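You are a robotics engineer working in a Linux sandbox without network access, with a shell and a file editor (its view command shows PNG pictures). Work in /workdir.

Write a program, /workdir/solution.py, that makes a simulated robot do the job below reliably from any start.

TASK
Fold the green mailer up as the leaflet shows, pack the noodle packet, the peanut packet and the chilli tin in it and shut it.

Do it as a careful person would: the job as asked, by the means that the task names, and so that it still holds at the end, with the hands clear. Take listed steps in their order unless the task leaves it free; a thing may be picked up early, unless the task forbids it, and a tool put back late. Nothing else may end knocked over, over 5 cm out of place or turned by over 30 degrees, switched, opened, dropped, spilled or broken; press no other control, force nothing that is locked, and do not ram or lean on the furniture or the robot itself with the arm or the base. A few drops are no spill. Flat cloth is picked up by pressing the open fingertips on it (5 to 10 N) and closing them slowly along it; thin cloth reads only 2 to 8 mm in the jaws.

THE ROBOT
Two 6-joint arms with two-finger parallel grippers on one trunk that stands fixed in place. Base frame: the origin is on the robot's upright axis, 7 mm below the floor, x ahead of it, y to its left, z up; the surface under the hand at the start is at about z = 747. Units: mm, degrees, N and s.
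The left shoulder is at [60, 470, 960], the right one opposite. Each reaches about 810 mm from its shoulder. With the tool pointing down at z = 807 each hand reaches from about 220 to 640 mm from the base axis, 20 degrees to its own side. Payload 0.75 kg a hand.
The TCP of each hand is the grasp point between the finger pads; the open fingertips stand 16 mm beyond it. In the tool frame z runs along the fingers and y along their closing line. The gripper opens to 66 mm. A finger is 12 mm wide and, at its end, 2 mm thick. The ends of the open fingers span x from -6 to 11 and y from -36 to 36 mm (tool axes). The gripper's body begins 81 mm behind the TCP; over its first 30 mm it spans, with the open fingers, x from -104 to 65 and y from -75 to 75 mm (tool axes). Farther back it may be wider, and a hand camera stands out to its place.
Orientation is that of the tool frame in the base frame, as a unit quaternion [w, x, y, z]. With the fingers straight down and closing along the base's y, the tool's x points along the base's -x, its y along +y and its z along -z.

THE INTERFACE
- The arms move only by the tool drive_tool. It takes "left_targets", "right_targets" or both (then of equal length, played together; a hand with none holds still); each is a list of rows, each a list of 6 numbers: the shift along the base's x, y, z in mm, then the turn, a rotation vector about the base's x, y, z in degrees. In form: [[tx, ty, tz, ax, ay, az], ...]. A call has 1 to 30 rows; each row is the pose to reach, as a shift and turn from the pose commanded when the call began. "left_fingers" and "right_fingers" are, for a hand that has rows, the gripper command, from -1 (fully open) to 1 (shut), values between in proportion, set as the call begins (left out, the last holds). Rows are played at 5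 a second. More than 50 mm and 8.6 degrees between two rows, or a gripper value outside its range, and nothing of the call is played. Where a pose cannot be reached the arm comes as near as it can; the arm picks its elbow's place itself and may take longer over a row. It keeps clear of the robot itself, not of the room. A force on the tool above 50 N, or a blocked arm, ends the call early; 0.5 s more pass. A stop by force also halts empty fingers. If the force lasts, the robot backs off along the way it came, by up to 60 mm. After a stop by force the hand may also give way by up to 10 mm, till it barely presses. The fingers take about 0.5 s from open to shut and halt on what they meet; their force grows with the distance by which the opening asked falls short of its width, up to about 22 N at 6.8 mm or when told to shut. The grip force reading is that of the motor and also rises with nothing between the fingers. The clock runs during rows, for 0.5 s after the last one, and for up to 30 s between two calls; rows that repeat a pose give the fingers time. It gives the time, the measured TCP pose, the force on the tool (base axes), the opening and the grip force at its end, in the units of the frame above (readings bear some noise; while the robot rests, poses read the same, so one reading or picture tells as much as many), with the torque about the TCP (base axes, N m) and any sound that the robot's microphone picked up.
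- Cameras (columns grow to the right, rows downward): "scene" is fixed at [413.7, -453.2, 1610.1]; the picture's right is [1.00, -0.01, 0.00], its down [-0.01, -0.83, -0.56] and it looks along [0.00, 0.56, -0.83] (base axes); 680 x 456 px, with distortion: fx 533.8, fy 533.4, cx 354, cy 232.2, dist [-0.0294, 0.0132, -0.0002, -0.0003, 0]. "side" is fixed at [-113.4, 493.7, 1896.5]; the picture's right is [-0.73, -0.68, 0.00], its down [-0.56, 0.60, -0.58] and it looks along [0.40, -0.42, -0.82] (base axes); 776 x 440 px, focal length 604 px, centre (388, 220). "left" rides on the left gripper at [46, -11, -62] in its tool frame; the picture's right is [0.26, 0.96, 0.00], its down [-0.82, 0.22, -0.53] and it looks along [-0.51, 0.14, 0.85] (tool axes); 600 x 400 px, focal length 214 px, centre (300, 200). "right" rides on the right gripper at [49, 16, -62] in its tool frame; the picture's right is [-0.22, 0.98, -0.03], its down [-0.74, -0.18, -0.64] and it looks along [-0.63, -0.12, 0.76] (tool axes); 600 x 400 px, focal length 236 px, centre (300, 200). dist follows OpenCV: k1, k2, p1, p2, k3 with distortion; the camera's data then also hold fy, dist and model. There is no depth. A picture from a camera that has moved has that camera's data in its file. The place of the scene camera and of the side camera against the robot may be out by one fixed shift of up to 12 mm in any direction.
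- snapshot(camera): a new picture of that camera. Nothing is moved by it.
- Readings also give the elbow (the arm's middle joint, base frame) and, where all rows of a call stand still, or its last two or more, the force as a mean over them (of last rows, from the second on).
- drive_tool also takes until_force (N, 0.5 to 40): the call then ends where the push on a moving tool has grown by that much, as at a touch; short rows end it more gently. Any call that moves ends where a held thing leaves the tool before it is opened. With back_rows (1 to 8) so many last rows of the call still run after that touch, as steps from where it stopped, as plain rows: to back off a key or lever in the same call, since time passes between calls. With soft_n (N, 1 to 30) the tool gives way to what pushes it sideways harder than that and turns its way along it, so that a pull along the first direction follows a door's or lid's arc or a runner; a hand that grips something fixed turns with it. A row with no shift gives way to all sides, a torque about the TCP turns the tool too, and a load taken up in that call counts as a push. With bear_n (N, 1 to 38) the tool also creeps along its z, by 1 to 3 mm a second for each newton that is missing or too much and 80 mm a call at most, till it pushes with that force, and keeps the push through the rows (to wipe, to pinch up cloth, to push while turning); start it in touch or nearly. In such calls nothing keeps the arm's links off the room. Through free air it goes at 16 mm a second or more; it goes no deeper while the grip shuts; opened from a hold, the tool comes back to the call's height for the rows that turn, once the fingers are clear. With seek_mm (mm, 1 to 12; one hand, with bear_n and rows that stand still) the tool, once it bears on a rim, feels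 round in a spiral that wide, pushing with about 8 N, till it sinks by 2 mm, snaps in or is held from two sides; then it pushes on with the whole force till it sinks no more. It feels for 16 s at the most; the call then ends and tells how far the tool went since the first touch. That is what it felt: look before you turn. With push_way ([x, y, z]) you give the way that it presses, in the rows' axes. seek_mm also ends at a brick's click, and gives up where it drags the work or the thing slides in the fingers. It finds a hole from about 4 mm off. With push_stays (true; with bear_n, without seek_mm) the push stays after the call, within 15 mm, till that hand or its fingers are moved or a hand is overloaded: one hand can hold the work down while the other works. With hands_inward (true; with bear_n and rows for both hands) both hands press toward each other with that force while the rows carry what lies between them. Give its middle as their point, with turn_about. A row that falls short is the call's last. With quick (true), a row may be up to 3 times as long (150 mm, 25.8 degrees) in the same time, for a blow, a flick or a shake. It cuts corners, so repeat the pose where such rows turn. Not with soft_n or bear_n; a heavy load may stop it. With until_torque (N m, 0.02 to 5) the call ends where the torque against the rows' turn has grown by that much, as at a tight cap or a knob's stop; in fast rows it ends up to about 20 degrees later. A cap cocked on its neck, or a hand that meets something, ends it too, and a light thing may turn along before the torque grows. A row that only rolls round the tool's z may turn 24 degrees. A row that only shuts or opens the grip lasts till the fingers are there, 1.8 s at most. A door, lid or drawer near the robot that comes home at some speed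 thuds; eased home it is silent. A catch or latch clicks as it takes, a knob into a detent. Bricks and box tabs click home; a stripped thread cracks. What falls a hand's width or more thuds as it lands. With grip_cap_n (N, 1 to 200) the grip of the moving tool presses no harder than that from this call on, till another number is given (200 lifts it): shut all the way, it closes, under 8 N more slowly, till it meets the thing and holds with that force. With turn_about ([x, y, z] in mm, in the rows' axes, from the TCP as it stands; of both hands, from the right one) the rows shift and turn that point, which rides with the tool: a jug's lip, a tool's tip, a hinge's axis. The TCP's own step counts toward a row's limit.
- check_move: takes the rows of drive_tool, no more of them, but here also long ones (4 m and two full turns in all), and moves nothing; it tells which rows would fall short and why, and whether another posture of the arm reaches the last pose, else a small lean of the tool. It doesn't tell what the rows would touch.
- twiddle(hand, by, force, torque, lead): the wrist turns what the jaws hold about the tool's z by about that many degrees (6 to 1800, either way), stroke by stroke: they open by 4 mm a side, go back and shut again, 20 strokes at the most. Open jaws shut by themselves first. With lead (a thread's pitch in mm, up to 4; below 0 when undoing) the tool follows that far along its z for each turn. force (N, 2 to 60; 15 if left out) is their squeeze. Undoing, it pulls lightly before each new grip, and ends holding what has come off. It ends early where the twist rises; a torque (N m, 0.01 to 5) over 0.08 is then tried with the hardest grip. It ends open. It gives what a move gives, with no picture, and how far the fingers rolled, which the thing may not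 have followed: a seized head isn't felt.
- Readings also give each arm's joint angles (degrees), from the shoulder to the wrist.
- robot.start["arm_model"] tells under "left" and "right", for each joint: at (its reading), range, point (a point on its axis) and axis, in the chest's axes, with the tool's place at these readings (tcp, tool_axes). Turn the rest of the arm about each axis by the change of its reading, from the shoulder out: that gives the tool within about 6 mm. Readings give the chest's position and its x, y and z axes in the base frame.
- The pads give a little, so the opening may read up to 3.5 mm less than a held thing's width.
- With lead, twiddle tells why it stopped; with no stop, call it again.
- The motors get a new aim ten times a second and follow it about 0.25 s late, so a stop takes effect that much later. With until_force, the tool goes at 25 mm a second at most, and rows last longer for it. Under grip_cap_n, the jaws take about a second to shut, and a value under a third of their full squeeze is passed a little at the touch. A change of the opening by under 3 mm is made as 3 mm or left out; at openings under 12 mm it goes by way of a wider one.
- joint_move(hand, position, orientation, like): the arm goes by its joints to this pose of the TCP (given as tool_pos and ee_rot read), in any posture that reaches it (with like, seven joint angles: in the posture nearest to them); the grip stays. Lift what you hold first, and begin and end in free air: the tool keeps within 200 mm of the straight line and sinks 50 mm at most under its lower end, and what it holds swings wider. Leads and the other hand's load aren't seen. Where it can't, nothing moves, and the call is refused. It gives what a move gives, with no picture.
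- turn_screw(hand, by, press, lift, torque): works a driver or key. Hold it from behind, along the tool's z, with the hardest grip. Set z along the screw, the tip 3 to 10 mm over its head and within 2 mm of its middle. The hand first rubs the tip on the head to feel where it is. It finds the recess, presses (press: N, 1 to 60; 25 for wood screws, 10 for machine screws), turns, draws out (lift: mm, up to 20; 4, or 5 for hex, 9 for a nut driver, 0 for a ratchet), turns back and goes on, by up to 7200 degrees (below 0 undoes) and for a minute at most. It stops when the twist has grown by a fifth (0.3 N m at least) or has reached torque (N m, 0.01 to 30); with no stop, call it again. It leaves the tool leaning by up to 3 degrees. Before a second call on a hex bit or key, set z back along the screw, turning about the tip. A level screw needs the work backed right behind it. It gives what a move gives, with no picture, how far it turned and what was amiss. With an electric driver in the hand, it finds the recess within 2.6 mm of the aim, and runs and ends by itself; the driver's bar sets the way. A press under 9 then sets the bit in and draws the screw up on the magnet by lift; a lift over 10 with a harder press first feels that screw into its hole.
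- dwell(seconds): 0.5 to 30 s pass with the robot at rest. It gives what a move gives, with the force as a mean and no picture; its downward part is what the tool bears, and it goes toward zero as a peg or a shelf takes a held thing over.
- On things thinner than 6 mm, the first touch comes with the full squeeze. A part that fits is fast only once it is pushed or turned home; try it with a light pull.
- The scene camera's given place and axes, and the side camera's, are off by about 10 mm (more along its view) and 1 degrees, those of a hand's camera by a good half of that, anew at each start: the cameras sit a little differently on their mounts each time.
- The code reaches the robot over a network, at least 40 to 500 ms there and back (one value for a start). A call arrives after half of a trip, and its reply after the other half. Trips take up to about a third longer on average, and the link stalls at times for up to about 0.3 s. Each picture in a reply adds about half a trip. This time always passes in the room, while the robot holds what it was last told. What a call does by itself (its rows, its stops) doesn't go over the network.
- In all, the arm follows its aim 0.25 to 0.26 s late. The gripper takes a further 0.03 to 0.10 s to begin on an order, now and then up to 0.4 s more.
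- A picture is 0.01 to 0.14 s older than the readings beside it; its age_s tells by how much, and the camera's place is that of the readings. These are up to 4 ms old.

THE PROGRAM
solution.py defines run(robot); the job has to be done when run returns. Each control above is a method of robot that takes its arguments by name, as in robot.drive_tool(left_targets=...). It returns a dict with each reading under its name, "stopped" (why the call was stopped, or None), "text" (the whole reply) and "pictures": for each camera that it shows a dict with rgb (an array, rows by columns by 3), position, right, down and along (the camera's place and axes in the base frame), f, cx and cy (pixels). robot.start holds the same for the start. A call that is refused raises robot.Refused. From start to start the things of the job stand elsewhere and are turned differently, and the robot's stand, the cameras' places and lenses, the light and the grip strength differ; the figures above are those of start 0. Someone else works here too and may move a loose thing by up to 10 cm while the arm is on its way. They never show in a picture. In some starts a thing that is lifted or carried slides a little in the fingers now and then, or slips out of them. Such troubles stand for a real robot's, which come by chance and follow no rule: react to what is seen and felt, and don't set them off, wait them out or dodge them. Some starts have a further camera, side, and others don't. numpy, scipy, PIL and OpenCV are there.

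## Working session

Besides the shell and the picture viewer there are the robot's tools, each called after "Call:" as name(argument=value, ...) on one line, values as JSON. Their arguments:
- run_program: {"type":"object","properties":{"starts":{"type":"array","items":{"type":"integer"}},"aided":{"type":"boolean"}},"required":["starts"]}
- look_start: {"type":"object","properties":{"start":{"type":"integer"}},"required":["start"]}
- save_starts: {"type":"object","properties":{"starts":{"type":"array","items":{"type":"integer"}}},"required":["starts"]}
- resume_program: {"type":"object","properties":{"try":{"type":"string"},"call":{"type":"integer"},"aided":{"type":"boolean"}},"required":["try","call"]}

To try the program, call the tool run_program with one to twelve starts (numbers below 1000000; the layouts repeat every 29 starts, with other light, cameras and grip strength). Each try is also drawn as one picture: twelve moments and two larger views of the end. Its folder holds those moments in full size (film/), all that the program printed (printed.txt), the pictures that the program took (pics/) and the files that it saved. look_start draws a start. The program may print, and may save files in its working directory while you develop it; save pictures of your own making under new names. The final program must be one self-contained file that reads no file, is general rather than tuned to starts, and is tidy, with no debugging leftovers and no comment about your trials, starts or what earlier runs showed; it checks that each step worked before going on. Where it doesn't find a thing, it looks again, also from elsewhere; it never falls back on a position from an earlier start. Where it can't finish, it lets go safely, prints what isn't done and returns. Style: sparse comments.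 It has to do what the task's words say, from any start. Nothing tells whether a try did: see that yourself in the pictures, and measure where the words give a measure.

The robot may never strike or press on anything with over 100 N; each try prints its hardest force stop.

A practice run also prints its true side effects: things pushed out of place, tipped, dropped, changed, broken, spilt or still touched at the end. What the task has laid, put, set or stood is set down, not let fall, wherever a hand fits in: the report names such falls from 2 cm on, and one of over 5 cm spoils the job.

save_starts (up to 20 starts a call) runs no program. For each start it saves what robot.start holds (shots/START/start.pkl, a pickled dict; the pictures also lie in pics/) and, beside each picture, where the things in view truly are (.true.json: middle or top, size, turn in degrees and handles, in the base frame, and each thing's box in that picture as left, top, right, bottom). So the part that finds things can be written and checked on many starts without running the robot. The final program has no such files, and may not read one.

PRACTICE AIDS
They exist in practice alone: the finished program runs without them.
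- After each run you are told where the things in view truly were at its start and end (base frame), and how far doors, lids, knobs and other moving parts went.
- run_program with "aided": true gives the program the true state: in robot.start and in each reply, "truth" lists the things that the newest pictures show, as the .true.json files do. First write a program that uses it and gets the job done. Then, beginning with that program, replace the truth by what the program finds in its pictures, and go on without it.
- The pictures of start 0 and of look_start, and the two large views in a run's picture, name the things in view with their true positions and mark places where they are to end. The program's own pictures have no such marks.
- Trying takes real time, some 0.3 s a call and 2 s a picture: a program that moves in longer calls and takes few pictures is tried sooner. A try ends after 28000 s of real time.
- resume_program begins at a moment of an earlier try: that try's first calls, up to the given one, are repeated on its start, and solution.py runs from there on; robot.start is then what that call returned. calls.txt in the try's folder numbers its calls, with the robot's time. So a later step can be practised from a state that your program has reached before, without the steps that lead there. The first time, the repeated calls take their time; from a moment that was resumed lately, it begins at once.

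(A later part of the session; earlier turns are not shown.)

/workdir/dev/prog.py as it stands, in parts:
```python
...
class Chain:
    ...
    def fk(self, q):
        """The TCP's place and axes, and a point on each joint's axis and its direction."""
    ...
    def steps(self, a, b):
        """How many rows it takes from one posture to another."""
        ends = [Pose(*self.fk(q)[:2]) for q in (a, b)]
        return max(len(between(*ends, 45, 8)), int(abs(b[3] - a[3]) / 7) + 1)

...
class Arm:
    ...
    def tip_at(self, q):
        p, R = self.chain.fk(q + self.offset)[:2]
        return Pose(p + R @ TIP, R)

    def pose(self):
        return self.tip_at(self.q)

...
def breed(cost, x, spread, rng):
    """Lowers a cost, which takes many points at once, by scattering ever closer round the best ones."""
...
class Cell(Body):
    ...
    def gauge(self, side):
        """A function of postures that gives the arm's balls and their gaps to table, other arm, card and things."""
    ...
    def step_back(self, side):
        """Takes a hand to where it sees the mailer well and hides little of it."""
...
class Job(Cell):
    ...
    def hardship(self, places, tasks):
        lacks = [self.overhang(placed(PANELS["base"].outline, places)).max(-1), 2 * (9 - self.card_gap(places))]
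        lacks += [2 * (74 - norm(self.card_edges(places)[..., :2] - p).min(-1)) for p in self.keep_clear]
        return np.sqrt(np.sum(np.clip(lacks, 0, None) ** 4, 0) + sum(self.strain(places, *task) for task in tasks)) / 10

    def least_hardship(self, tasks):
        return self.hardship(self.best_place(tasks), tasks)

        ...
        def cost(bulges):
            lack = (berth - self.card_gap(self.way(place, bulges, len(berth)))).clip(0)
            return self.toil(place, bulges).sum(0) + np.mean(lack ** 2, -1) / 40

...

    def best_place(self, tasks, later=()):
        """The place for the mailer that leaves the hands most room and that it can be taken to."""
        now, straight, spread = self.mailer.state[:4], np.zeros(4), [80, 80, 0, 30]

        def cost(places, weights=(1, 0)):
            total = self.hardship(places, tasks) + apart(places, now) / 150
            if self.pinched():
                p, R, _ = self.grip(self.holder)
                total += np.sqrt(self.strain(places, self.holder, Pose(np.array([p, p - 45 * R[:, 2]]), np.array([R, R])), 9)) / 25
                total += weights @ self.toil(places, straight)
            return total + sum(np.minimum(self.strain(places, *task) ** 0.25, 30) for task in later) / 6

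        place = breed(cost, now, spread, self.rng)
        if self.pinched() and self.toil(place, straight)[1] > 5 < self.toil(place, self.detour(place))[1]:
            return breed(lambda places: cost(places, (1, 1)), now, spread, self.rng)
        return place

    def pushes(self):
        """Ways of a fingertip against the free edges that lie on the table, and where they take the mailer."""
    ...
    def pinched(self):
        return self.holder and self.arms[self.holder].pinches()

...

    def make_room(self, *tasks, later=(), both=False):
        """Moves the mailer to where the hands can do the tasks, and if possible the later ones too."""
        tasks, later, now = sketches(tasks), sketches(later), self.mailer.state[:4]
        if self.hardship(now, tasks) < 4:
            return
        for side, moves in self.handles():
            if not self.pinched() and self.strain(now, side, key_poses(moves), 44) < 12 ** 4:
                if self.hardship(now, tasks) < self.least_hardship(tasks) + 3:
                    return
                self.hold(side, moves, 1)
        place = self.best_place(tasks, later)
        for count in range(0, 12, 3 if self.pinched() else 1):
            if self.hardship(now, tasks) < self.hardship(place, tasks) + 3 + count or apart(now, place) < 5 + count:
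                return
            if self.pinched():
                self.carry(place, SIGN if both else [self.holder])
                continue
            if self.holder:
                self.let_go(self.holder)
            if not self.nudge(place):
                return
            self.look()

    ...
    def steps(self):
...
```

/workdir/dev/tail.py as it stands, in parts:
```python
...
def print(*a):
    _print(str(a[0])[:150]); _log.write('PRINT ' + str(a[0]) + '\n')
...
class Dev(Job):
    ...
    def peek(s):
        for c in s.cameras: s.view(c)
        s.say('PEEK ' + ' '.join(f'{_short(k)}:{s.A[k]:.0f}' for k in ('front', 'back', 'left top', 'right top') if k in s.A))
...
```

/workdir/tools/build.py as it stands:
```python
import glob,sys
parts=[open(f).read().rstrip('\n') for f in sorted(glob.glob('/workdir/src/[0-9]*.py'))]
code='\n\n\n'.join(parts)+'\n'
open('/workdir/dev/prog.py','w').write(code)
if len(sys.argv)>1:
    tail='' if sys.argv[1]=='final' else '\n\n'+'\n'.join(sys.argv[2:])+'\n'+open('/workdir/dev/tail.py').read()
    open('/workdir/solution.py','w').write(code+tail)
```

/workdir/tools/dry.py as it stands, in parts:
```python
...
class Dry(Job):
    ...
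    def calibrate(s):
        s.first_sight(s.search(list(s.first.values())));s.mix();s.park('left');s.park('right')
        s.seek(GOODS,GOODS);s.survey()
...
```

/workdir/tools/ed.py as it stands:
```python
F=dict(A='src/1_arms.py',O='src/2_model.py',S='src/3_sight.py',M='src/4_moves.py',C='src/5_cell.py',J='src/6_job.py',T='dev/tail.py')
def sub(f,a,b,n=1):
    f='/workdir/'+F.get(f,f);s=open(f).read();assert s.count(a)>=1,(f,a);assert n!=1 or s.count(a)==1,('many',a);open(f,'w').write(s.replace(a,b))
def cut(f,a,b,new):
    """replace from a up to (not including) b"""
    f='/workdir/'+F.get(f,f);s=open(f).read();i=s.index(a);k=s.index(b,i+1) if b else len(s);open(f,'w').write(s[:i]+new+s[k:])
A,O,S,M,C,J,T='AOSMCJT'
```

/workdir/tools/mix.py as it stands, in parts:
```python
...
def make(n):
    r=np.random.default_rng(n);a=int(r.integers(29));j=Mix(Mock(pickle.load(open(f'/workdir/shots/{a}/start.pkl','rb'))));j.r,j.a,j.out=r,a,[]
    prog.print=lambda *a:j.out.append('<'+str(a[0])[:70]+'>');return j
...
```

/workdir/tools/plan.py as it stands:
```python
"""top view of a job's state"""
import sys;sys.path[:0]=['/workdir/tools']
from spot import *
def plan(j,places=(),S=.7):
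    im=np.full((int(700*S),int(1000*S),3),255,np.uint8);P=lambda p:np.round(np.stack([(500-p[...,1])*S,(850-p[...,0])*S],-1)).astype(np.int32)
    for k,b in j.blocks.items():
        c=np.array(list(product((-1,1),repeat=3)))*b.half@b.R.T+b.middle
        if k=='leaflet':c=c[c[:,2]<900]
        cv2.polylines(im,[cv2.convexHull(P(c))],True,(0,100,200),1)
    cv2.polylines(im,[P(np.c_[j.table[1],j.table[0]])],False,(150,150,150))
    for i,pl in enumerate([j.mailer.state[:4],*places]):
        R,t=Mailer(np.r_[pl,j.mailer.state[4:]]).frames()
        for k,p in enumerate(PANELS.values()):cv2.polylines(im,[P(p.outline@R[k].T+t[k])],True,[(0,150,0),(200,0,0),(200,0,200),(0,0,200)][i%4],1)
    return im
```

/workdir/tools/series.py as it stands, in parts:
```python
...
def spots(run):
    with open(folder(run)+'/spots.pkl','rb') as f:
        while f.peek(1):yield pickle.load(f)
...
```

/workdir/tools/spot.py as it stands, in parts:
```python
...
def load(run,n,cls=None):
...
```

```bash
cd /workdir; cut -c1-420 /tmp/mix1.txt; grep -l "PRINT packing" runs/*/log.txt | while read f; do echo "$(dirname $f | cut -d/ -f2) $(grep -c 'PRINT packing' $f) $(grep -o 'STUCK.*' $f | cut -c1-70)"; done
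```

```text
0 M[380,-126,-11]L[700,-115,-0]B[488,224,3] / 0.1>380,-126,-11(1:j13) 0.1>380,-126,-11 / 10>406,-123,-8 / 10>425,-144,15 / 10>402,-87,12 / 10>395,-84,3 / 10>379,-44,-4 / / 10>369,-51,-8 / | cpu88
1 M[396,-285,7]L[730,-240,8]B[473,66,11] / 1.1>361,-266,17(1:j13) 0.1>361,-266,17(1:j15) 10>363,-257,3 / <bulge[3,-11,0,-0]toil[0,0][0,0]> 10>433,-247,17 / 10>387,-253,22(card:boar4) -(card:boar4) -(card:boar4) -(card:boar4) -(card:boar4) 10>393,-258,13(0:j11 0:boar3 0:nood5) 10>371,-255,0(0:j14) <bulge[2,-25,0,0]toil[0,12][0,0]> 10>404,-242,39 <bulge[23,-16,0,-3]toil[0,5][0,0]> 10>371,-256,9 / 10>353,-250,-0(0:j1-3 
2 M[363,-78,-32]L[700,-115,-0]B[328,245,-85] / 1>321,-138,-13 10>384,-165,-2 / / 10>429,-172,16 / <bulge[16,-13,0,-9]toil[0,79][0,0]> 10>432,-79,-11 / / 10>415,-42,-18 / 10>406,-45,-4 / 10>385,-57,-12 / | cpu81
3 M[363,-139,1]L[720,-200,-0]B[515,187,-16] / / 10>395,-139,-2 / 10>438,-170,20 / 10>381,-81,18 / 10>382,-81,2 / 10>368,-47,-6 / / / | cpu77
4 M[382,-280,0]L[750,-280,-2]B[517,28,-18] / 2.1>344,-245,11(1:j15 1:nood5) 0.1>344,-245,11 10>354,-237,1 / <bulge[-6,-10,0,3]toil[0,0][0,0]> 10>427,-241,19 / 10>373,-232,15 10>416,-190,48(0:j15) <bulge[13,-20,0,3]toil[0,0][0,0]> 10>391,-245,6(0:j15) 10>397,-239,37 10>392,-235,15 / 10>345,-234,-1 20>358,-129,-3 / 10>370,-126,-6 / 10>361,-125,-19(0:j1-4 1:j13 2:j14) [c l-22 t-5 r2] [p l-10 t-3] / 10>372,-123,-15 10>38
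5 M[288,-143,-26]L[625,-145,-0]B[381,155,-16] / 1>263,-139,-17 10>307,-144,-6 / 10>382,-174,2 / 10>427,-195,19 10>404,-188,18 / <bulge[-5,-17,0,-1]toil[0,0][0,0]> 10>336,-149,-21 / 10>353,-142,-12 / 10>377,-64,-23 / 10>362,-63,-9 / / | cpu90
6 M[400,-69,-9]L[705,-140,-0]B[500,247,-16] / / 10>428,-74,-9 / 10>394,-96,1 / / / 10>380,-56,-9 / / / | cpu52
7 M[310,-210,-38]L[630,-210,-2]B[392,127,2] / 1.1>261,-200,-19(1:j11) 0.1>261,-200,-19 10>307,-202,-7 / 10>385,-191,2 / 10>392,-211,16 10>420,-200,13 10>360,-228,24 10>373,-228,9 / 10>360,-196,-14 20>333,-133,-18 / 10>354,-129,-12 / 10>382,-68,-27 / 10>365,-64,-9 / / | cpu108
8 M[325,-107,11]L[635,-70,-0]B[434,264,17] / <bulge[-13,-1,0,-0]toil[0,0][0,0]> 10>342,-97,-24 / / 10>381,-97,-1 10>376,-103,5 / 10>374,-109,-6 / / 10>369,-59,-11 / / / | cpu66
9 M[333,-134,20]L[705,-140,-0]B[503,151,-27] / 1>331,-143,4 / 10>382,-136,1 / 10>442,-168,20 / 10>389,-81,20 / 10>381,-71,4 / 10>370,-50,-1 [p l11 t-1] / / 10>361,-57,-5 / | cpu65
10 M[240,-241,30]L[595,-245,-6]B[364,71,-12] / 1>239,-248,9 10>299,-238,-6 / 10>383,-246,7 / 10>355,-237,13 10>306,-258,9 10>336,-237,-10 10>323,-257,24 10>387,-241,13 / <bulge[-6,-147,0,-7]toil[0,7279][1,0]> 10>502,-123,-24(0:j1-15 card:boar-1) <locking the left side: the left hand does not reach [587.  66. 767.]> / <bulge[7,-13,0,2]toil[0,1][0,0]> 10>550,-41,-15 10>526,-85,-25(card:boar4) 10>546,-55,-15 / <bulge[-1
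11 M[304,-155,-14]L[625,-100,-0]B[395,216,-6] / 1>294,-153,-11 10>385,-170,-3 / / 10>431,-157,17 / 10>413,-94,-10 / / 10>390,-54,-20 / 10>375,-50,-8 / / | cpu63
135_start1 2 STUCK step 6: the noodle packet is not in sight
140_start10 1 
140_start11 1 
154_start22 1 
154_start4 1 
157_start16 1 STUCK step 6: the chilli tin is not in sight
160_start37 5 
160_start68 1 
164_start95 1 
164_start96 1 
167_start132 1 
167_start138 1 
170_start161 1 
```

```bash
cd /workdir; for r in 135_start1 157_start16 160_start37; do echo == $r; grep -B5 -A4 -m1 "PRINT packing" runs/$r/log.txt | cut -c1-170; done; grep -A60 -m1 "PRINT packing" runs/160_start37/log.txt | grep "noodle=\|peanut=\|chilli=\|PRINT" | cut -c1-150
```

```text
== 135_start1
#414 678s   go1 l(15,229,187) e(2,3,-1) L(-2,0,2) w66
#415 678s spot noodle (340,164,764) 1.17 err(-1,1,1,-1)
#419 678s look (363,-72,749,-12) d(0,0,0,0) err(0,1,0,0)
#420 682s   go1 l(-71,225,88) e(0,0,-1) L(-3,2,5) w66
#421 682s spot noodle (338,152,764) 0.64 err(-3,-11,1,-1)
PRINT packing the noodle packet: it is no longer where it was
#422 684s   l(-70,226,147) e(1,0,-1) L(-2,1,1) w66
#423 684s   l(-69,226,148) e(1,0,1) L(2,-2,-2) w66
#424 686s   go1 l(-13,292,198) e(0,1,-0) L(-1,0,1) w66
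#425 686s spot noodle (342,168,764) 1.05 err(1,5,1,-1)
== 157_start16
#472 870s !  stopped (left hand): the held thing left the tool; the commanded pose is now the measured one M=369,-88,742,-19,0 chilli=367,36,762,-116,139
#474 873s   go2 l(-7,-33,120) e(-1,-1,2) L(2,-2,-0) w0 chilli=370,34,761,-118,140
#474 873s   go4 l(-7,-33,120) e(-1,-1,2) L(2,-2,-0) w0
#477 873s look (366,-90,741,-18) d(-1,-3,0,1) err(0,1,0,-0)
#478 876s   l(-5,-32,119) e(1,0,1) L(-4,4,2) w0
PRINT packing the chilli tin: the fingers lost their hold
#479 877s   l(-6,-32,178) e(-1,0,-1) L(2,-2,-1) w30
#480 879s   l(-7,-33,176) e(-1,-1,-3) L(-4,4,3) w66
#482 882s   go2 l(88,272,171) e(2,8,1) L(-2,-1,2) w66
#483 882s spot chilli (526,198,748) 0.23 err(159,165,-12,-62)
== 160_start37
#646 1099s   l(-212,254,9) e(2,0,4) L(3,-1,-9) w60
#647 1101s   l(-213,253,81) e(1,-1,1) L(1,0,-3) w43
#649 1105s   go2 l(-5,-32,120) e(0,0,2) L(-3,2,1) w0
#651 1105s look (554,23,746,-8) d(1,0,0,0) err(0,0,0,0)
#652 1106s   l(-4,-32,121) e(1,0,3) L(-3,2,0) w0
PRINT packing the chilli tin: the fingers lost their hold
#653 1108s   l(-6,-32,168) e(-2,0,-13) L(-14,11,9) w30
#654 1109s   l(-5,-32,165) e(1,0,-3) L(7,-6,-3) w66
#655 1112s   go1 l(-194,292,183) e(0,-1,1) L(2,0,-2) w66
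#656 1112s spot chilli (376,305,753) 1.30 err(0,1,-9,-26)
PRINT packing the chilli tin: the fingers lost their hold
PRINT packing the chilli tin: the fingers lost their hold
#682 1153s   l(-210,257,9) e(0,0,4) L(7,-2,-15) w60 noodle=466,142,764,-157,0 peanut=437,240,763,-9,0 chilli=372,301,763,-154,0 small =408,236,750,23,
PRINT packing the chilli tin: the fingers lost their hold
#700 1177s   l(-212,255,9) e(-1,2,3) L(5,-2,-12) w55 M=547,17,747,-8,0 noodle=469,140,764,-158,0 peanut=441,238,763,-9,0 small =412,234,750,23,0
#701 1179s   l(-210,254,81) e(1,1,1) L(0,0,1) w33 chilli=370,302,763,-155,0
PRINT packing the chilli tin: the fingers lost their hold
#713 1194s   l(-215,257,9) e(-2,0,4) L(5,-1,-14) w57 M=549,15,747,-8,0 peanut=443,237,763,-10,0 small =414,234,750,22,0
```

```bash
cd /workdir; cat > tools/mixsum.py <<'E'
import re,sys
for l in open(sys.argv[1]):
    l=re.sub(r'<bulge\S*? toil\[\d+,\d+\]\[\d,[0-4]\]> ?|<bulge\S*?toil\[\d+,\d+\]\[\d,[0-4]\]> ?','',l.strip())
    bad=[k for k in re.findall(r'\S*\([^)]*[a-z\d]-(?:[5-9]|\d\d)[^)]*\)|<[^>]*>|STUCK.*|CRASH.*|\[. [^\]]*[a-km-su-z]-\d+[^\]]*\]|/',l)]
    if any(k!='/' for k in bad):print(' '.join(l.split()[:2]),' '.join(bad)[:520])
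E
python3 tools/mixsum.py /tmp/mix1.txt; wc -l /tmp/mix1.txt
```

```text
1 M[396,-285,7]L[730,-240,8]B[473,66,11] / / / / / / 10>352,-119,-10(0:j1-5 1:j14 card:boar-1) / / /
10 M[240,-241,30]L[595,-245,-6]B[364,71,-12] / / / / 10>502,-123,-24(0:j1-15 card:boar-1) <locking the left side: the left hand does not reach [587.  66. 767.]> / / 10>566,24,-16(0:j1-0 1:j13 2:j1-5) / / 10>512,-131,-15(0:far-15 1:j1-22 card:boar-5) <shutting the lid: the left hand does not reach [559.  -7. 843.]> /
12 M[403,-109,-46]L[725,-215,-12]B[629,199,-9] / / / / / / [n l37 t-1 r-15] <packing the noodle packet: the left hand does not reach [733. 199. 783> [n l23 t20 r-16 boar1] <packing the noodle packet: the left hand does not reach [736. 202. 790> [n l19 t21 r-13 boar0] <packing the noodle packet: the left hand does not reach [745. 181. 783> [n l24 t17 r-15 boar2] <packing the noodle packet: the left hand does not reach [731. 193. 790> [n l29 t16 r-21] <packing the noodle packet: the left hand does not reach [736. 213. 792> [n l24 t17 r-14 boar2] <packing the nood
16 M[346,-206,-16]L[675,-180,-2]B[356,176,-11] / 0.1>346,-206,-16(1:j1-17) / / / / / / / /
17 M[430,-299,-3]L[750,-280,-2]B[398,42,16] / <folding the back: the left hand does not reach [ 315. -230.  737.]> / / -(0:j1-5 0:boar4) <folding the left back ear: the left hand does not reach [ 364. -236.  > <folding the left back ear: the left hand does not reach [ 364. -236.  > <folding the left back ear: the left hand does not reach [ 364. -236.  > <folding the left back ear: the left hand does not reach [ 364. -236.  > <folding the left back ear: the left hand does not reach [ 364. -236.  > <folding the left front ear: the left hand does not reach [ 32
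21 M[445,-282,-21]L[755,-245,-0]B[383,115,-85] / 2.1>369,-275,8(1:j1-9) / / / / / / / /
27 M[355,-154,-7]L[705,-40,16]B[292,200,7] / / / / / / [n l20 t-17 boar-0] / / /
40 /tmp/mix1.txt
```

```bash
cd /workdir; grep -E "^(10|17) " /tmp/mix1.txt | sed -E 's/<bulge[^>]*> //g; s/<[a-z]+ing [^>]*>/!/g' | cut -c1-700; cat > /tmp/c.py <<'E'
import sys;sys.path[:0]=['/workdir/tools']
from plan import plan
from mix import *
ims=[]
for n,k in ((10,4),(17,3)):
    j=make(n)
    for name,f in j.steps()[:k]:f()
    ims.append(plan(j,[np.array([502,-123,j.mailer['z'],-24])]*(n==10),.6))
cv2.imwrite('/workdir/view/a.png',np.hstack(ims))
E
python3 /tmp/c.py
```

```text
10 M[240,-241,30]L[595,-245,-6]B[364,71,-12] / 1>239,-248,9 10>299,-238,-6 / 10>383,-246,7 / 10>355,-237,13 10>306,-258,9 10>336,-237,-10 10>323,-257,24 10>387,-241,13 / 10>502,-123,-24(0:j1-15 card:boar-1) ! / 10>550,-41,-15 10>526,-85,-25(card:boar4) 10>546,-55,-15 / 10>566,24,-16(0:j1-0 1:j13 2:j1-5) / 10>587,70,16(1:j14 card:boar1) 10>563,13,-14 10>611,74,-36 / 10>512,-131,-15(0:far-15 1:j1-22 card:boar-5) ! 10>411,-231,24 / | cpu138
17 M[430,-299,-3]L[750,-280,-2]B[398,42,16] / 4>339,-299,30(1:j11) -(1:j12) 3>342,-297,6(1:j1-3) ! 10>335,-293,8(1:j1-1 card:boar4) -(card:boar4) / 10>392,-280,20(1:j14) / 10>330,-296,17 -(0:j1-5 0:boar4) 10>421,-266,17(0:j1-4 0:boar5 card:boar3) 10>349,-329,29(0:j1-3 0:boar3) ! -(0:j1-3 0:boar3) ! -(0:j1-3 0:boar3) ! -(0:j1-3 0:boar3) ! -(0:j1-3 0:boar3) ! 10>400,-307,19(0:j1-3 0:boar4) ! -(0:j1-3 0:boar4) ! -(0:j1-3 0:boar4) ! -(0:j1-3 0:boar4) ! -(0:j1-3 0:boar4) ! / 10>333,-283,-13(0:j1-10 card:boar0) 20>355,-162,-36(0:j13) / 10>342,-173,-24 10>381,-163,-16 / 10>381,-112,-69(1:j14 2:j1-9 card:boar3) ! ! ! ! ! ! STUCK packing the goods: the noodle packet does not get into the mailer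 | cpu
```

View /workdir/view/a.png

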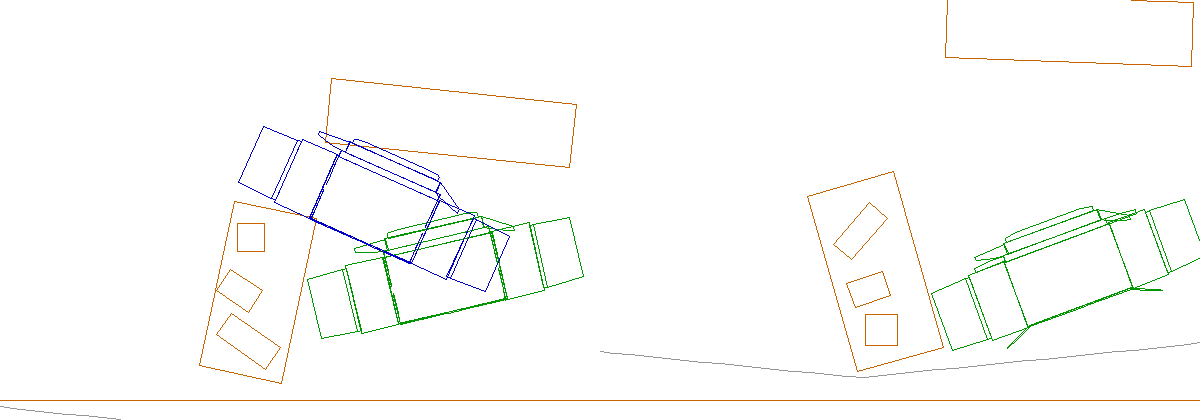

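```bash
cd /workdir; cat > /tmp/d.py <<'E'
import sys;sys.path[:0]=['/workdir/tools']
from mix import *
import mix
orig=prog.breed
def spy(cost,x,spread,rng):
    b=orig(cost,x,spread,rng)
    if sys._getframe(1).f_code.co_name=='best_place' and sys._getframe(2).f_code.co_name=='make_room':
        c=cost(b[None])[0]
        if c>25:
            r=np.random.default_rng(1);o=[orig(cost,x,np.multiply(spread,k),r) for k in (.5,1,1.5,.5,1,1.5)];cs=cost(np.array(o))
            out.append(f"{b[[0,1,3]]}{c:.0f}|{cs}{o[cs.argmin()][[0,1,3]]}".replace('. ',',').replace(' ','').replace('.]',']'))
    return b
prog.breed=spy
def go(n):
    global out;out=[];j=make(n)
    try:
        for name,f in j.steps()[:7]:f();out.append('/')
    except Stuck:pass
    return f'{n} '+' '.join(out)[:1100]
from multiprocessing import Pool
for r in Pool(2).imap(go,[10,17,1,21]):print(r)
E
python3 /tmp/d.py
```

```text
10 / / / / [502,-123,-24]94|[106,107,100,106,78,15][558,-17,-11] / / [566,24,-16]63|[60,62,63,60,62,62][570,30,-14] /
17 / [345,-292,30]39|[39,39,40,39,39,39][347,-291,31] [329,-296,19]34|[33,33,35,34,33,34][349,-288,16] [347,-291,5]36|[31,31,33,31,31,32][323,-294,5] [335,-293,8]32|[31,32,34,31,32,32][324,-295,5] / / [378,-278,16]57|[57,58,63,57,59,59][381,-277,15] [421,-266,17]44|[43,43,45,43,47,46][420,-267,16] [349,-329,29]38|[38,38,38,39,39,38][348,-326,29] [353,-328,30]37|[37,37,37,37,37,37][353,-327,30] [354,-326,30]37|[37,37,37,37,37,37][353,-327,30] [350,-328,29]37|[37,37,37,37,37,37][353,-327,30] [356,-326,30]37|[37,37,37,37,37,37][353,-327,30] [400,-307,19]33|[32,33,33,32,34,34][398,-306,19] [399,-305,19]32|[32,32,32,32,32,32][399,-304,19] [398,-305,19]32|[32,32,32,32,32,32][399,-304,19] [398,-306,19]32|[32,32,32,32,32,32][399,-304,19] [395,-308,18]32|[32,32,32,32,32,32][399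,-304,19] / [333,-283,-13]59|[58,58,58,58,58,58][341,-280,-13] / / [381,-112,-69]57|[64,58,58,73,58,57][378,-113,-69]
1 / / / [393,-258,13]31|[30,30,31,30,30,31][378,-261,11] / [353,-250,-0]39|[36,37,50,36,50,54][358,-249,-1] / / [352,-119,-10]51|[48,50,52,47,46,54][355,-119,-11] /
21 / [405,-259,17]38|[37,38,39,37,37,38][407,-258,19] / [460,-254,17]44|[41,42,42,41,42,44][460,-253,15] / [403,-259,13]46|[46,46,46,46,46,46][401,-259,13] / / / /
```

```bash
cd /workdir; python3 - <<'E'
import sys;sys.path[:0]=['/workdir/tools']
from ed import *
sub(J,'''    def best_place(self, tasks, later=()):
        """The place for the mailer that leaves the hands most room and that it can be taken to."""
''','''    def best_place(self, tasks, later=(), wider_searches=0):
        """The place for the mailer that leaves the hands most room and that it can be taken to."""
''')
sub(J,'''        place = breed(cost, now, spread, self.rng)
        if self.pinched() and''','''        place = breed(cost, now, spread, self.rng)
        for _ in range(wider_searches):
            if self.hardship(place, tasks) > 50:
                places = np.array([place, breed(cost, now, [140, 140, 0, 30], self.rng)])
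                place = places[cost(places).argmin()]
        if self.pinched() and''')
sub(J,"place = self.best_place(tasks, later)","place = self.best_place(tasks, later, 8 if self.pinched() else 0)")
E
python3 tools/build.py; timeout 560 python3 tools/mix.py 10 17 1 21 > /tmp/mix2.txt; sed -E 's/<bulge[^>]*> //g; s/<[a-z]+ing [^>]*>/!/g' /tmp/mix2.txt | cut -c1-620
```

```text
10 M[240,-241,30]L[595,-245,-6]B[364,71,-12] / 1>239,-248,9 10>299,-238,-6 / 10>383,-246,7 / 10>355,-237,13 10>306,-258,9 10>336,-237,-10 10>323,-257,24 10>387,-241,13 / 10>557,-11,-11(0:j15) ! / 10>446,-124,-13 / 10>359,-111,-21(0:j13) / 10>368,-113,-20 10>381,-121,-1 / / | cpu120
17 M[430,-299,-3]L[750,-280,-2]B[398,42,16] / 4>339,-299,30(1:j11) -(1:j12) 3>342,-297,6(1:j1-3) ! 10>335,-293,8(1:j1-1 card:boar4) -(card:boar4) / 10>392,-280,20(1:j14) / 10>330,-296,17 -(0:j1-5 0:boar4) 10>421,-266,17(0:j1-4 0:boar5 card:boar3) 10>349,-329,29(0:j1-3 0:boar3) ! -(0:j1-3 0:boar3) ! -(0:j1-3 0:boar3) ! -(0:j1-3 0:boar3) ! -(0:j1-3 0:boar3) ! 10>400,-307,19(0:j1-3 0:boar4) ! -(0:j1-3 0:boar4) ! -(0:j1-3 0:boar4) ! -(0:j1-3 0:boar4) ! -(0:j1-3 0:boar4) ! / 10>348,-278,-13(0:j1-10 card:boar-0) 20>358,-164,-30(0:j12) / 10>395,-160,-19 / 10>379,-113,-69(1:j14 2:j1-8 card:boar3) ! ! ! ! ! ! STUCK packin
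1 M[396,-285,7]L[730,-240,8]B[473,66,11] / 1.1>361,-266,17(1:j13) 0.1>361,-266,17(1:j15) 10>363,-257,3 / 10>433,-247,17 / 10>387,-253,22(card:boar4) -(card:boar4) -(card:boar4) -(card:boar4) -(card:boar4) 10>393,-258,13(0:j11 0:boar3 0:nood5) 10>371,-255,0(0:j14) 10>404,-242,39 10>371,-256,9 / 10>353,-250,-0(0:j1-3 card:boar0) 20>360,-131,-6 / 10>367,-131,-8 / 10>355,-119,-11(0:j1-4 1:j14 card:boar-2) / 10>367,-132,-8 10>385,-128,0 / / | cpu120
21 M[445,-282,-21]L[755,-245,-0]B[383,115,-85] / 2.1>369,-275,8(1:j1-9) 0.1>369,-275,8(1:j13) 10>389,-258,5(1:j14) / 10>460,-254,17(1:j10) / 3>412,-263,16 10>403,-259,13(0:j1-0 0:nood-3) 10>388,-258,4(0:j13) 10>437,-232,45 10>574,-49,7 / 10>532,3,3 / 10>541,-4,-24 / 10>534,42,-1 / 10>544,51,14 10>549,25,-17 / 10>414,-137,-3 / | cpu129
```

```bash
cd /workdir; grep "^10 " /tmp/mix2.txt | grep -o "<[a-z]*ing [^>]*>"; grep -n "wider_searches\|def search\|def tour" src/*.py; cmp solution.py keep/final_a.py && echo "solution.py is version A"; sed -n 84,92p dev/tail.py | cut -c1-200
```

```text
<locking the left side: the left hand does not reach [562. -15. 790.]>
src/5_cell.py:159:    def search(self, views):
src/5_cell.py:193:    def tour(self):
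src/6_job.py:165:    def best_place(self, tasks, later=(), wider_searches=0):
src/6_job.py:178:        for _ in range(wider_searches):
solution.py is version A
        b, score = got[0]; t = s.things.get(good.name[:6])
        s.say(f"spot {good.name[:6]} ({_i(b.middle)}) {score:.2f}" + ('' if t is None else f" err({_i(b.middle - t[:3] - s.bias[:3])},{(atan2(b.R[1, 0], b.R[0, 0]) - t[3] + 90) % 180 - 90:.0f})"))
    def calibrate(s):
        super().calibrate()
        if s.M is not None: s.bias = s.mailer.state[:4] - s.M[:4]
        s.say('CAL bias ' + ' '.join('%.1f' % x for x in s.bias) + ''.join(f"\n   {k} " + ' '.join('%.1f' % x for x in c.fix[0 if c.arm else 6:]) for k, c in s.cameras.items()))
    def dump(s):
        own = {k: _pack(v) for k, v in s.__dict__.items() if k not in ('robot', 'arms', 'cameras', 'saved', 'n0', 'first')}
        return own, {h: {k: _pack(v) for k, v in a.__dict__.items() if k not in ('chain', 'offset')} for h, a in s.arms.items()}, {k: {a: _pack(b) for a, b in c.__dict__.items() if a != 'arm'} for k, 
```

```bash
cd /workdir; cat > dev/t.py <<'E'
def TRY(j):
    def blind(name, n):
        f, left = globals()[name], [n]
        def g(*a):
            left[0] -= 1
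            if left[0] >= 0: print('blinded', name)
            return None if left[0] >= 0 else f(*a)
        globals()[name] = g
    blind('find_blank', 6); blind('find_board', 2)
    j.calibrate()
E
python3 tools/build.py dev "$(cat dev/t.py)"; (timeout 1500 python3 tools/dry.py 4 5 8 13 16 18 22 23 > /tmp/dry3.txt 2>&1 &) ; echo built
```

```text
built
```

Call:
run_program(starts=[4,18], aided=true)

```text
start 4: the program ran to its end; ended at 201 s after 168 calls; force stops 0; side effects: none; picture: runs/180_start4/film.png
truly, at the start (base frame, mm): green mailer middle [248.0, -260.0, 744.0], turned -66.0 degrees; noodle packet middle [352.0, 52.0, 760.0], turned 90.0 degrees; green mailer inside top [252.0, -259.0, 746.0], turned -66.0 degrees; peanut packet middle [431.0, 76.0, 760.0], turned -28.0 degrees; chilli tin middle [519.0, 34.0, 760.0], turned 165.0 degrees; small goods board middle [437.0, 61.0, 747.0], turned -97.0 degrees; green mailer left lid wing middle [365.0, -93.0, 744.0], turned to 0.0 degrees (shut 90.0, open 0.0); green mailer right back ear middle [374.0, -330.0, 744.0], turned to 0.0 degrees (shut 90.0, open 0.0); green mailer right lid wing middle [450.0, -285.0, 744.0], turned to 0.0 degrees (shut 90.0, open 0.0); green mailer left back ear middle [280.0, -120.0, 744.0], turned to 0.0 degrees (shut 90.0, open 0.0); green mailer right inner wall middle [327.0, -438.0, 744.0], turned to 0.0 degrees (shut 90.0, open 0.0); green mailer right wall top middle [313.0, -406.0, 744.0], turned to 0.0 degrees (shut 90.0, open 0.0); green mailer right outer wall middle [299.0, -375.0, 744.0], turned to -0.0 degrees (shut 90.0, open 0.0); mailer leaflet middle [679.0, -338.0, 876.0], turned -102.0 degrees; green mailer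 left inner wall middle [169.0, -83.0, 744.0], turned to 0.0 degrees (shut 90.0, open 0.0); green mailer back wall middle [328.0, -225.0, 744.0], turned to -0.0 degrees (shut 90.0, open 0.0)
truly, at the end (base frame, mm): green mailer middle [248.0, -260.0, 744.0], turned -66.0 degrees; noodle packet middle [352.0, 52.0, 760.0], turned 90.0 degrees; green mailer inside top [252.0, -259.0, 746.0], turned -66.0 degrees; peanut packet middle [431.0, 76.0, 760.0], turned -28.0 degrees; chilli tin middle [519.0, 34.0, 760.0], turned 165.0 degrees; small goods board middle [437.0, 61.0, 747.0], turned -97.0 degrees; green mailer right inner wall middle [327.0, -438.0, 744.0], turned to 0.0 degrees (shut 90.0, open 0.0); green mailer right wall top middle [313.0, -406.0, 744.0], turned to 0.0 degrees (shut 90.0, open 0.0); green mailer right outer wall middle [299.0, -375.0, 744.0], turned to -0.0 degrees (shut 90.0, open 0.0); napkin middle [519.0, 251.0, 759.0], its own corners [[554.0, 290.0, 762.0], [602.0, 160.0, 752.0], [458.0, 199.0, 744.0], [434.0, 346.0, 744.0]], 25% lying open; green mailer right back ear middle [374.0, -330.0, 744.0], turned to 0.0 degrees (shut 90.0, open 0.0); green mailer right front ear middle [216.0, -401.0, 744.0], turned to -0.0 degrees (shut 90.0, open 0.0); green mailer right lid wing middle [450.0, -285.0, 744.0], turned to 0.0 degrees (shut 90.0, open 0.0); green mailer left lid wing middle [365.0, -93.0, 744.0], turned to 0.0 degrees (shut 90.0, open 0.0); green mailer back wall middle [328.0, -225.0, 744.0], turned to -0.0 degrees (shut 90.0, open 0.0); green mailer front wall middle [168.0, -296.0, 744.0], turned to 0.0 degrees (shut 90.0, open 0.0)
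truly, parts that move: green mailer left lid wing turns from 90 (shut) to 0 (open) degrees: 0 at the start, 0 to 0 on the way, 0 at the end; green mailer right back ear turns from 90 (shut) to 0 (open) degrees: 0 at the start, 0 to 0 on the way, 0 at the end; green mailer right lid wing turns from 90 (shut) to 0 (open) degrees: 0 at the start, 0 to 0 on the way, 0 at the end; green mailer left back ear turns from 90 (shut) to 0 (open) degrees: 0 at the start, 0 to 0 on the way, 0 at the end; green mailer right inner wall turns from 90 (shut) to 0 (open) degrees: 0 at the start, 0 to 0 on the way, 0 at the end; green mailer right wall top turns from 90 (shut) to 0 (open) degrees: 0 at the start, 0 to 0 on the way, 0 at the end; green mailer right outer wall turns from 90 (shut) to 0 (open) degrees: -0 at the start, -0 to -0 on the way, -0 at the end; green mailer left inner wall turns from 90 (shut) to 0 (open) degrees: 0 at the start, 0 to 0 on the way, 0 at the end
blinded
blinded
blinded
blinded
blinded
blinded
blinded
blinded
marks 0:0 1:168 sim 200 real 210

start 18: the program ran to its end; ended at 80 s after 72 calls; force stops 0; side effects: none; picture: runs/180_start18/film.png
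truly, at the start (base frame, mm): green mailer middle [239.0, -179.0, 737.0], turned -102.0 degrees; noodle packet middle [289.0, 149.0, 753.0], turned 81.0 degrees; green mailer inside top [243.0, -180.0, 739.0], turned -102.0 degrees; peanut packet middle [394.0, 153.0, 752.0], turned -53.0 degrees; chilli tin middle [460.0, 112.0, 753.0], turned 160.0 degrees; small goods board middle [385.0, 134.0, 740.0], turned -99.0 degrees; green mailer lid middle [410.0, -214.0, 737.0], turned to -0.0 degrees (shut 90.0, open 0.0); green mailer back wall middle [325.0, -197.0, 737.0], turned to -0.0 degrees (shut 90.0, open 0.0); green mailer left lid wing middle [431.0, -111.0, 737.0], turned to 0.0 degrees (shut 90.0, open 0.0); green mailer left back ear middle [347.0, -84.0, 737.0], turned to 0.0 degrees (shut 90.0, open 0.0); green mailer tuck flap middle [491.0, -231.0, 737.0], turned to -0.0 degrees (shut 90.0, open 0.0); green mailer left inner wall middle [278.0, 11.0, 737.0], turned to 0.0 degrees (shut 90.0, open 0.0); green mailer right lid wing middle [389.0, -317.0, 737.0], turned to 0.0 degrees (shut 90.0, open 0.0); green mailer right back ear middle [300.0, -309.0, 737.0], turned to 0.0 degrees (shut 90.0, open 0.0); green mailer left wall top middle [271.0, -22.0, 737.0], turned to 0.0 degrees (shut 90.0, open 0.0); green mailer left outer wall middle [264.0, -56.0, 737.0], turned to -0.0 degrees (shut 90.0, open 0.0)
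truly, at the end (base frame, mm): green mailer middle [239.0, -179.0, 737.0], turned -102.0 degrees; noodle packet middle [289.0, 149.0, 753.0], turned 81.0 degrees; green mailer inside top [243.0, -180.0, 739.0], turned -102.0 degrees; peanut packet middle [394.0, 153.0, 752.0], turned -53.0 degrees; chilli tin middle [460.0, 112.0, 753.0], turned 160.0 degrees; green mailer right inner wall middle [199.0, -369.0, 737.0], turned to 0.0 degrees (shut 90.0, open 0.0); green mailer right wall top middle [206.0, -335.0, 737.0], turned to 0.0 degrees (shut 90.0, open 0.0); green mailer right outer wall middle [213.0, -301.0, 737.0], turned to -0.0 degrees (shut 90.0, open 0.0); green mailer right front ear middle [131.0, -274.0, 737.0], turned to -0.0 degrees (shut 90.0, open 0.0); napkin middle [495.0, 338.0, 752.0], its own corners [[530.0, 377.0, 755.0], [580.0, 249.0, 745.0], [435.0, 285.0, 737.0], [408.0, 431.0, 737.0]], 25% lying open; green mailer right back ear middle [300.0, -309.0, 737.0], turned to 0.0 degrees (shut 90.0, open 0.0); green mailer front wall middle [153.0, -161.0, 737.0], turned to 0.0 degrees (shut 90.0, open 0.0); green mailer right lid wing middle [389.0, -317.0, 737.0], turned to 0.0 degrees (shut 90.0, open 0.0); green mailer back wall middle [325.0, -197.0, 737.0], turned to -0.0 degrees (shut 90.0, open 0.0); small goods board middle [385.0, 134.0, 740.0], turned -99.0 degrees; green mailer lid middle [410.0, -214.0, 737.0], turned to -0.0 degrees (shut 90.0, open 0.0)
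truly, parts that move: green mailer lid turns from 90 (shut) to 0 (open) degrees: -0 at the start, -0 to -0 on the way, -0 at the end; green mailer back wall turns from 90 (shut) to 0 (open) degrees: -0 at the start, -0 to -0 on the way, -0 at the end; green mailer left lid wing turns from 90 (shut) to 0 (open) degrees: 0 at the start, 0 to 0 on the way, 0 at the end; green mailer left back ear turns from 90 (shut) to 0 (open) degrees: 0 at the start, 0 to 0 on the way, 0 at the end; green mailer tuck flap turns from 90 (shut) to 0 (open) degrees: -0 at the start, -0 to -0 on the way, -0 at the end; green mailer left inner wall turns from 90 (shut) to 0 (open) degrees: 0 at the start, 0 to 0 on the way, 0 at the end; green mailer right lid wing turns from 90 (shut) to 0 (open) degrees: 0 at the start, 0 to 0 on the way, 0 at the end; green mailer right back ear turns from 90 (shut) to 0 (open) degrees: 0 at the start, 0 to 0 on the way, 0 at the end
blinded
blinded
blinded
blinded
blinded
blinded
blinded
STUCK step 0: row 4 (row 4: the arm would meet the robot's body; short by 12.0 mm and 1.0 degrees)
marks 0:0 sim 80 real 83
```

```bash
cd /workdir; grep "CAL" runs/180_start4/log.txt; tail -32 runs/180_start18/log.txt | cut -c1-190; sed -E 's/<bulge[^>]*> //g' /tmp/dry3.txt | cut -c1-330
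```

```text
#168 200s CAL bias -5.2 1.4 0.7 -0.3
PRINT blinded
PRINT blinded
PRINT blinded
PRINT blinded
PRINT blinded
#19 10s   go1 l(-29,633,219) e(1,-1,0) L(0,0,-0) w66 napkin=495,338,752,0,0
#20 12s   go1 r(67,2,84) e(-2,0,1) L(1,1,1) w66
#22 13s   go1 r(40,14,86) e(-2,-1,0) L(1,0,3) w66
#25 17s   go2 r(22,-80,108) e(0,1,1) L(2,2,-0) w66
#28 21s   go2 r(39,-53,135) e(0,1,2) L(0,0,1) w66
#30 24s   go1 r(77,-38,85) e(-1,0,-1) L(0,-2,2) w66
#33 28s   go2 r(128,-70,93) e(0,0,-0) L(-1,-1,1) w66
#37 35s   go3 r(95,57,90) e(0,0,1) L(0,0,-2) w66
#40 39s   go2 r(67,-61,109) e(1,1,1) L(-4,-4,2) w66
#43 44s   go2 r(155,-227,218) e(-1,0,-0) L(-1,-1,2) w66
#44 46s   go1 l(43,87,119) e(-3,-2,2) L(2,-1,1) w66
#46 48s   go1 l(40,65,102) e(0,0,-2) L(-3,4,2) w66
#48 50s   go1 l(76,146,121) e(1,1,-2) L(1,-1,0) w66
#51 55s   go2 l(57,80,98) e(1,0,2) L(-2,2,0) w66
#53 58s   go1 l(-58,195,221) e(-1,0,1) L(4,-6,-2) w66
#55 60s   go1 l(76,146,124) e(1,1,2) L(0,0,-1) w66
#57 62s   go1 l(39,64,105) e(-1,-2,2) L(0,1,-0) w66
#59 64s   go1 l(57,81,94) e(1,1,-2) L(-3,4,4) w66
#62 69s   go2 l(-29,633,219) e(0,0,0) L(1,0,-1) w66
#64 69s ! refused
#65 75s ? right hand out of reach, approached as far as the arm can: row 25 (row 25: the arm would meet the robot's body; short by 9.0 mm and 4.0 degrees)
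#66 76s ! refused
#67 77s ? right hand out of reach, approached as far as the arm can: row 3 (row 3: the arm would meet the robot's body; short by 9.0 mm and 2.0 degrees)
#68 78s ! refused
#69 80s ? right hand out of reach, approached as far as the arm can: row 4 (row 4: the arm would meet the robot's body; short by 12.0 mm and 1.0 degrees)
PRINT STUCK step 0: row 4 (row 4: the arm would meet the robot's body; short by 12.0 mm and 1.0 degrees)
PRINT marks 0:0 sim 80 real 83
4 / 1>244,-269,5 10>299,-234,-7 10>299,-234,-2 / 10>379,-241,3 / 10>351,-263,11(0:nood5) 10>399,-240,7 10>290,-290,15 10>380,-239,11 / 10>318,-228,-0 20>340,-136,-29 / 10>362,-139,-15 / 10>372,-115,-41(2:j14) / 10>375,-116,-4 / / | 791s 105h cpu109
5 / 3>333,-214,7(card:boar4) 1>333,-220,5 / 10>391,-230,13 / 10>372,-256,12 10>397,-237,6 10>373,-251,33 10>394,-229,15 / 10>317,-219,1 20>326,-132,-6 / 10>337,-123,-16 10>355,-124,-13 / 10>361,-105,-20 [p l14 t0] / 10>380,-119,-2 / / | 761s 103h cpu103
8 / 2.1>395,-268,12(1:j1-7) 1>392,-258,9(1:j14) -(1:j14) 0.1>392,-258,9 / 10>462,-253,16(1:j1-0 card:boar5) / 2>424,-257,19 10>407,-260,14 -(0:j1-1 0:nood-3) 10>391,-259,6(0:j13) 10>440,-235,44 10>570,-36,6 / 10>534,5,4 / 10>541,-2,-25 / 10>534,42,-2 / 10>415,-125,5 / 10>399,-133,1 / | 917s 143h cpu137
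13 / 1.1>355,-202,-11(1:j1-10) 0.1>355,-202,-11 10>360,-202,-1 / 10>433,-193,11 / 10>379,-236,13 10>400,-209,7 10>409,-219,21 / 10>400,-178,19 20>389,-83,10 / 10>389,-85,4 / 10>400,-69,-30 / 10>380,-65,-7 / / | 750s 106h cpu100
16 / 10>340,-222,8 / 10>396,-219,11 / 10>308,-248,9 10>389,-221,4 10>331,-242,23 10>371,-233,8 / 10>321,-218,1 20>327,-124,-4 / 10>343,-121,-15 10>351,-121,-12 / 10>373,-94,-27 [p l10 t0] / 10>363,-82,-7 / / | 790s 120h cpu115
```

```bash
cd /workdir; cat > /tmp/e.py <<'E'
import sys;sys.path[:0]=['/workdir/tools']
from spot import *
import os
print(os.listdir('/workdir/runs/180_start18'))
sp=[]
with open('/workdir/runs/180_start18/spots.pkl','rb') as f:
    while f.peek(1):sp.append(pickle.load(f))
print([k[0] for k in sp])
j=load('180_start18',999);a=j.arms['right'];print(a.q,a.pose().p,a.chain.low,a.chain.high)
def tr(side,goal,tries=3):
    print('goal',goal,a.tip_at(goal).p,a.tip_at(goal).R[:,2],a.chain.fk(goal)[2][[1,2,4]],j.gauge(side)(goal)[1].min(0))
j.travel=tr
for k in range(3):j.step_back('right')
E
python3 /tmp/e.py 2>&1 | tail -22
```

```text
['spots.pkl', 'log.txt', 'film', 'calls.txt', 'views.pkl', 'solution.py', 'marks.pkl', 'printed.txt', 'pics', 'film.png']
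[19, 20, 22, 25, 28, 30, 33, 37, 40, 43, 44, 46, 48, 51, 53, 55, 57, 59, 62]
[  5.9 -11.6 119.2   0.1  72.4   5.6] [ 339.1 -440.6  959.8] [-175. -104.    2. -175. -105. -175.] [175.  70. 178. 175. 126. 175.]
goal [-48.1 -36.5 154.8  36.2 110.9 -27.7] [ 138.1 -381.8  988.7] [-0.   0.9 -0.5] [[  60.1 -470.   959.7]
 [ -27.1 -372.9 1236.3]
 [ 149.2 -569.3 1093.9]] [ 72.5 745.4  68.8 120.3 174.9 331.6]
goal [-20.2 -43.4 135.   26.9 107.8 -55.6] [ 151.4 -407.8 1028.6] [-0.2  0.5 -0.8] [[  60.1 -470.   959.7]
 [ -92.8 -413.8 1218.6]
 [ 188.6 -517.3 1210.2]] [ 59.2 761.4  68.8 171.3 215.8 381.4]
goal [-20.  -40.8 141.2  29.8 101.8 -54.3] [ 156.6 -396.3  999.1] [-0.2  0.6 -0.8] [[  60.1 -470.   959.7]
 [ -81.8 -418.4 1225.7]
 [ 195.4 -519.3 1171.5]] [ 70.2 755.   68.8 139.3 220.4 354.9]
```

```bash
cd /workdir; python3 -c "
import cv2,glob
im=cv2.imread(sorted(glob.glob('runs/180_start18/film/*.png'))[-1]);cv2.imwrite('view/a.png',cv2.resize(im,None,fx=.7,fy=.7))"
```

```text
(no output)
```

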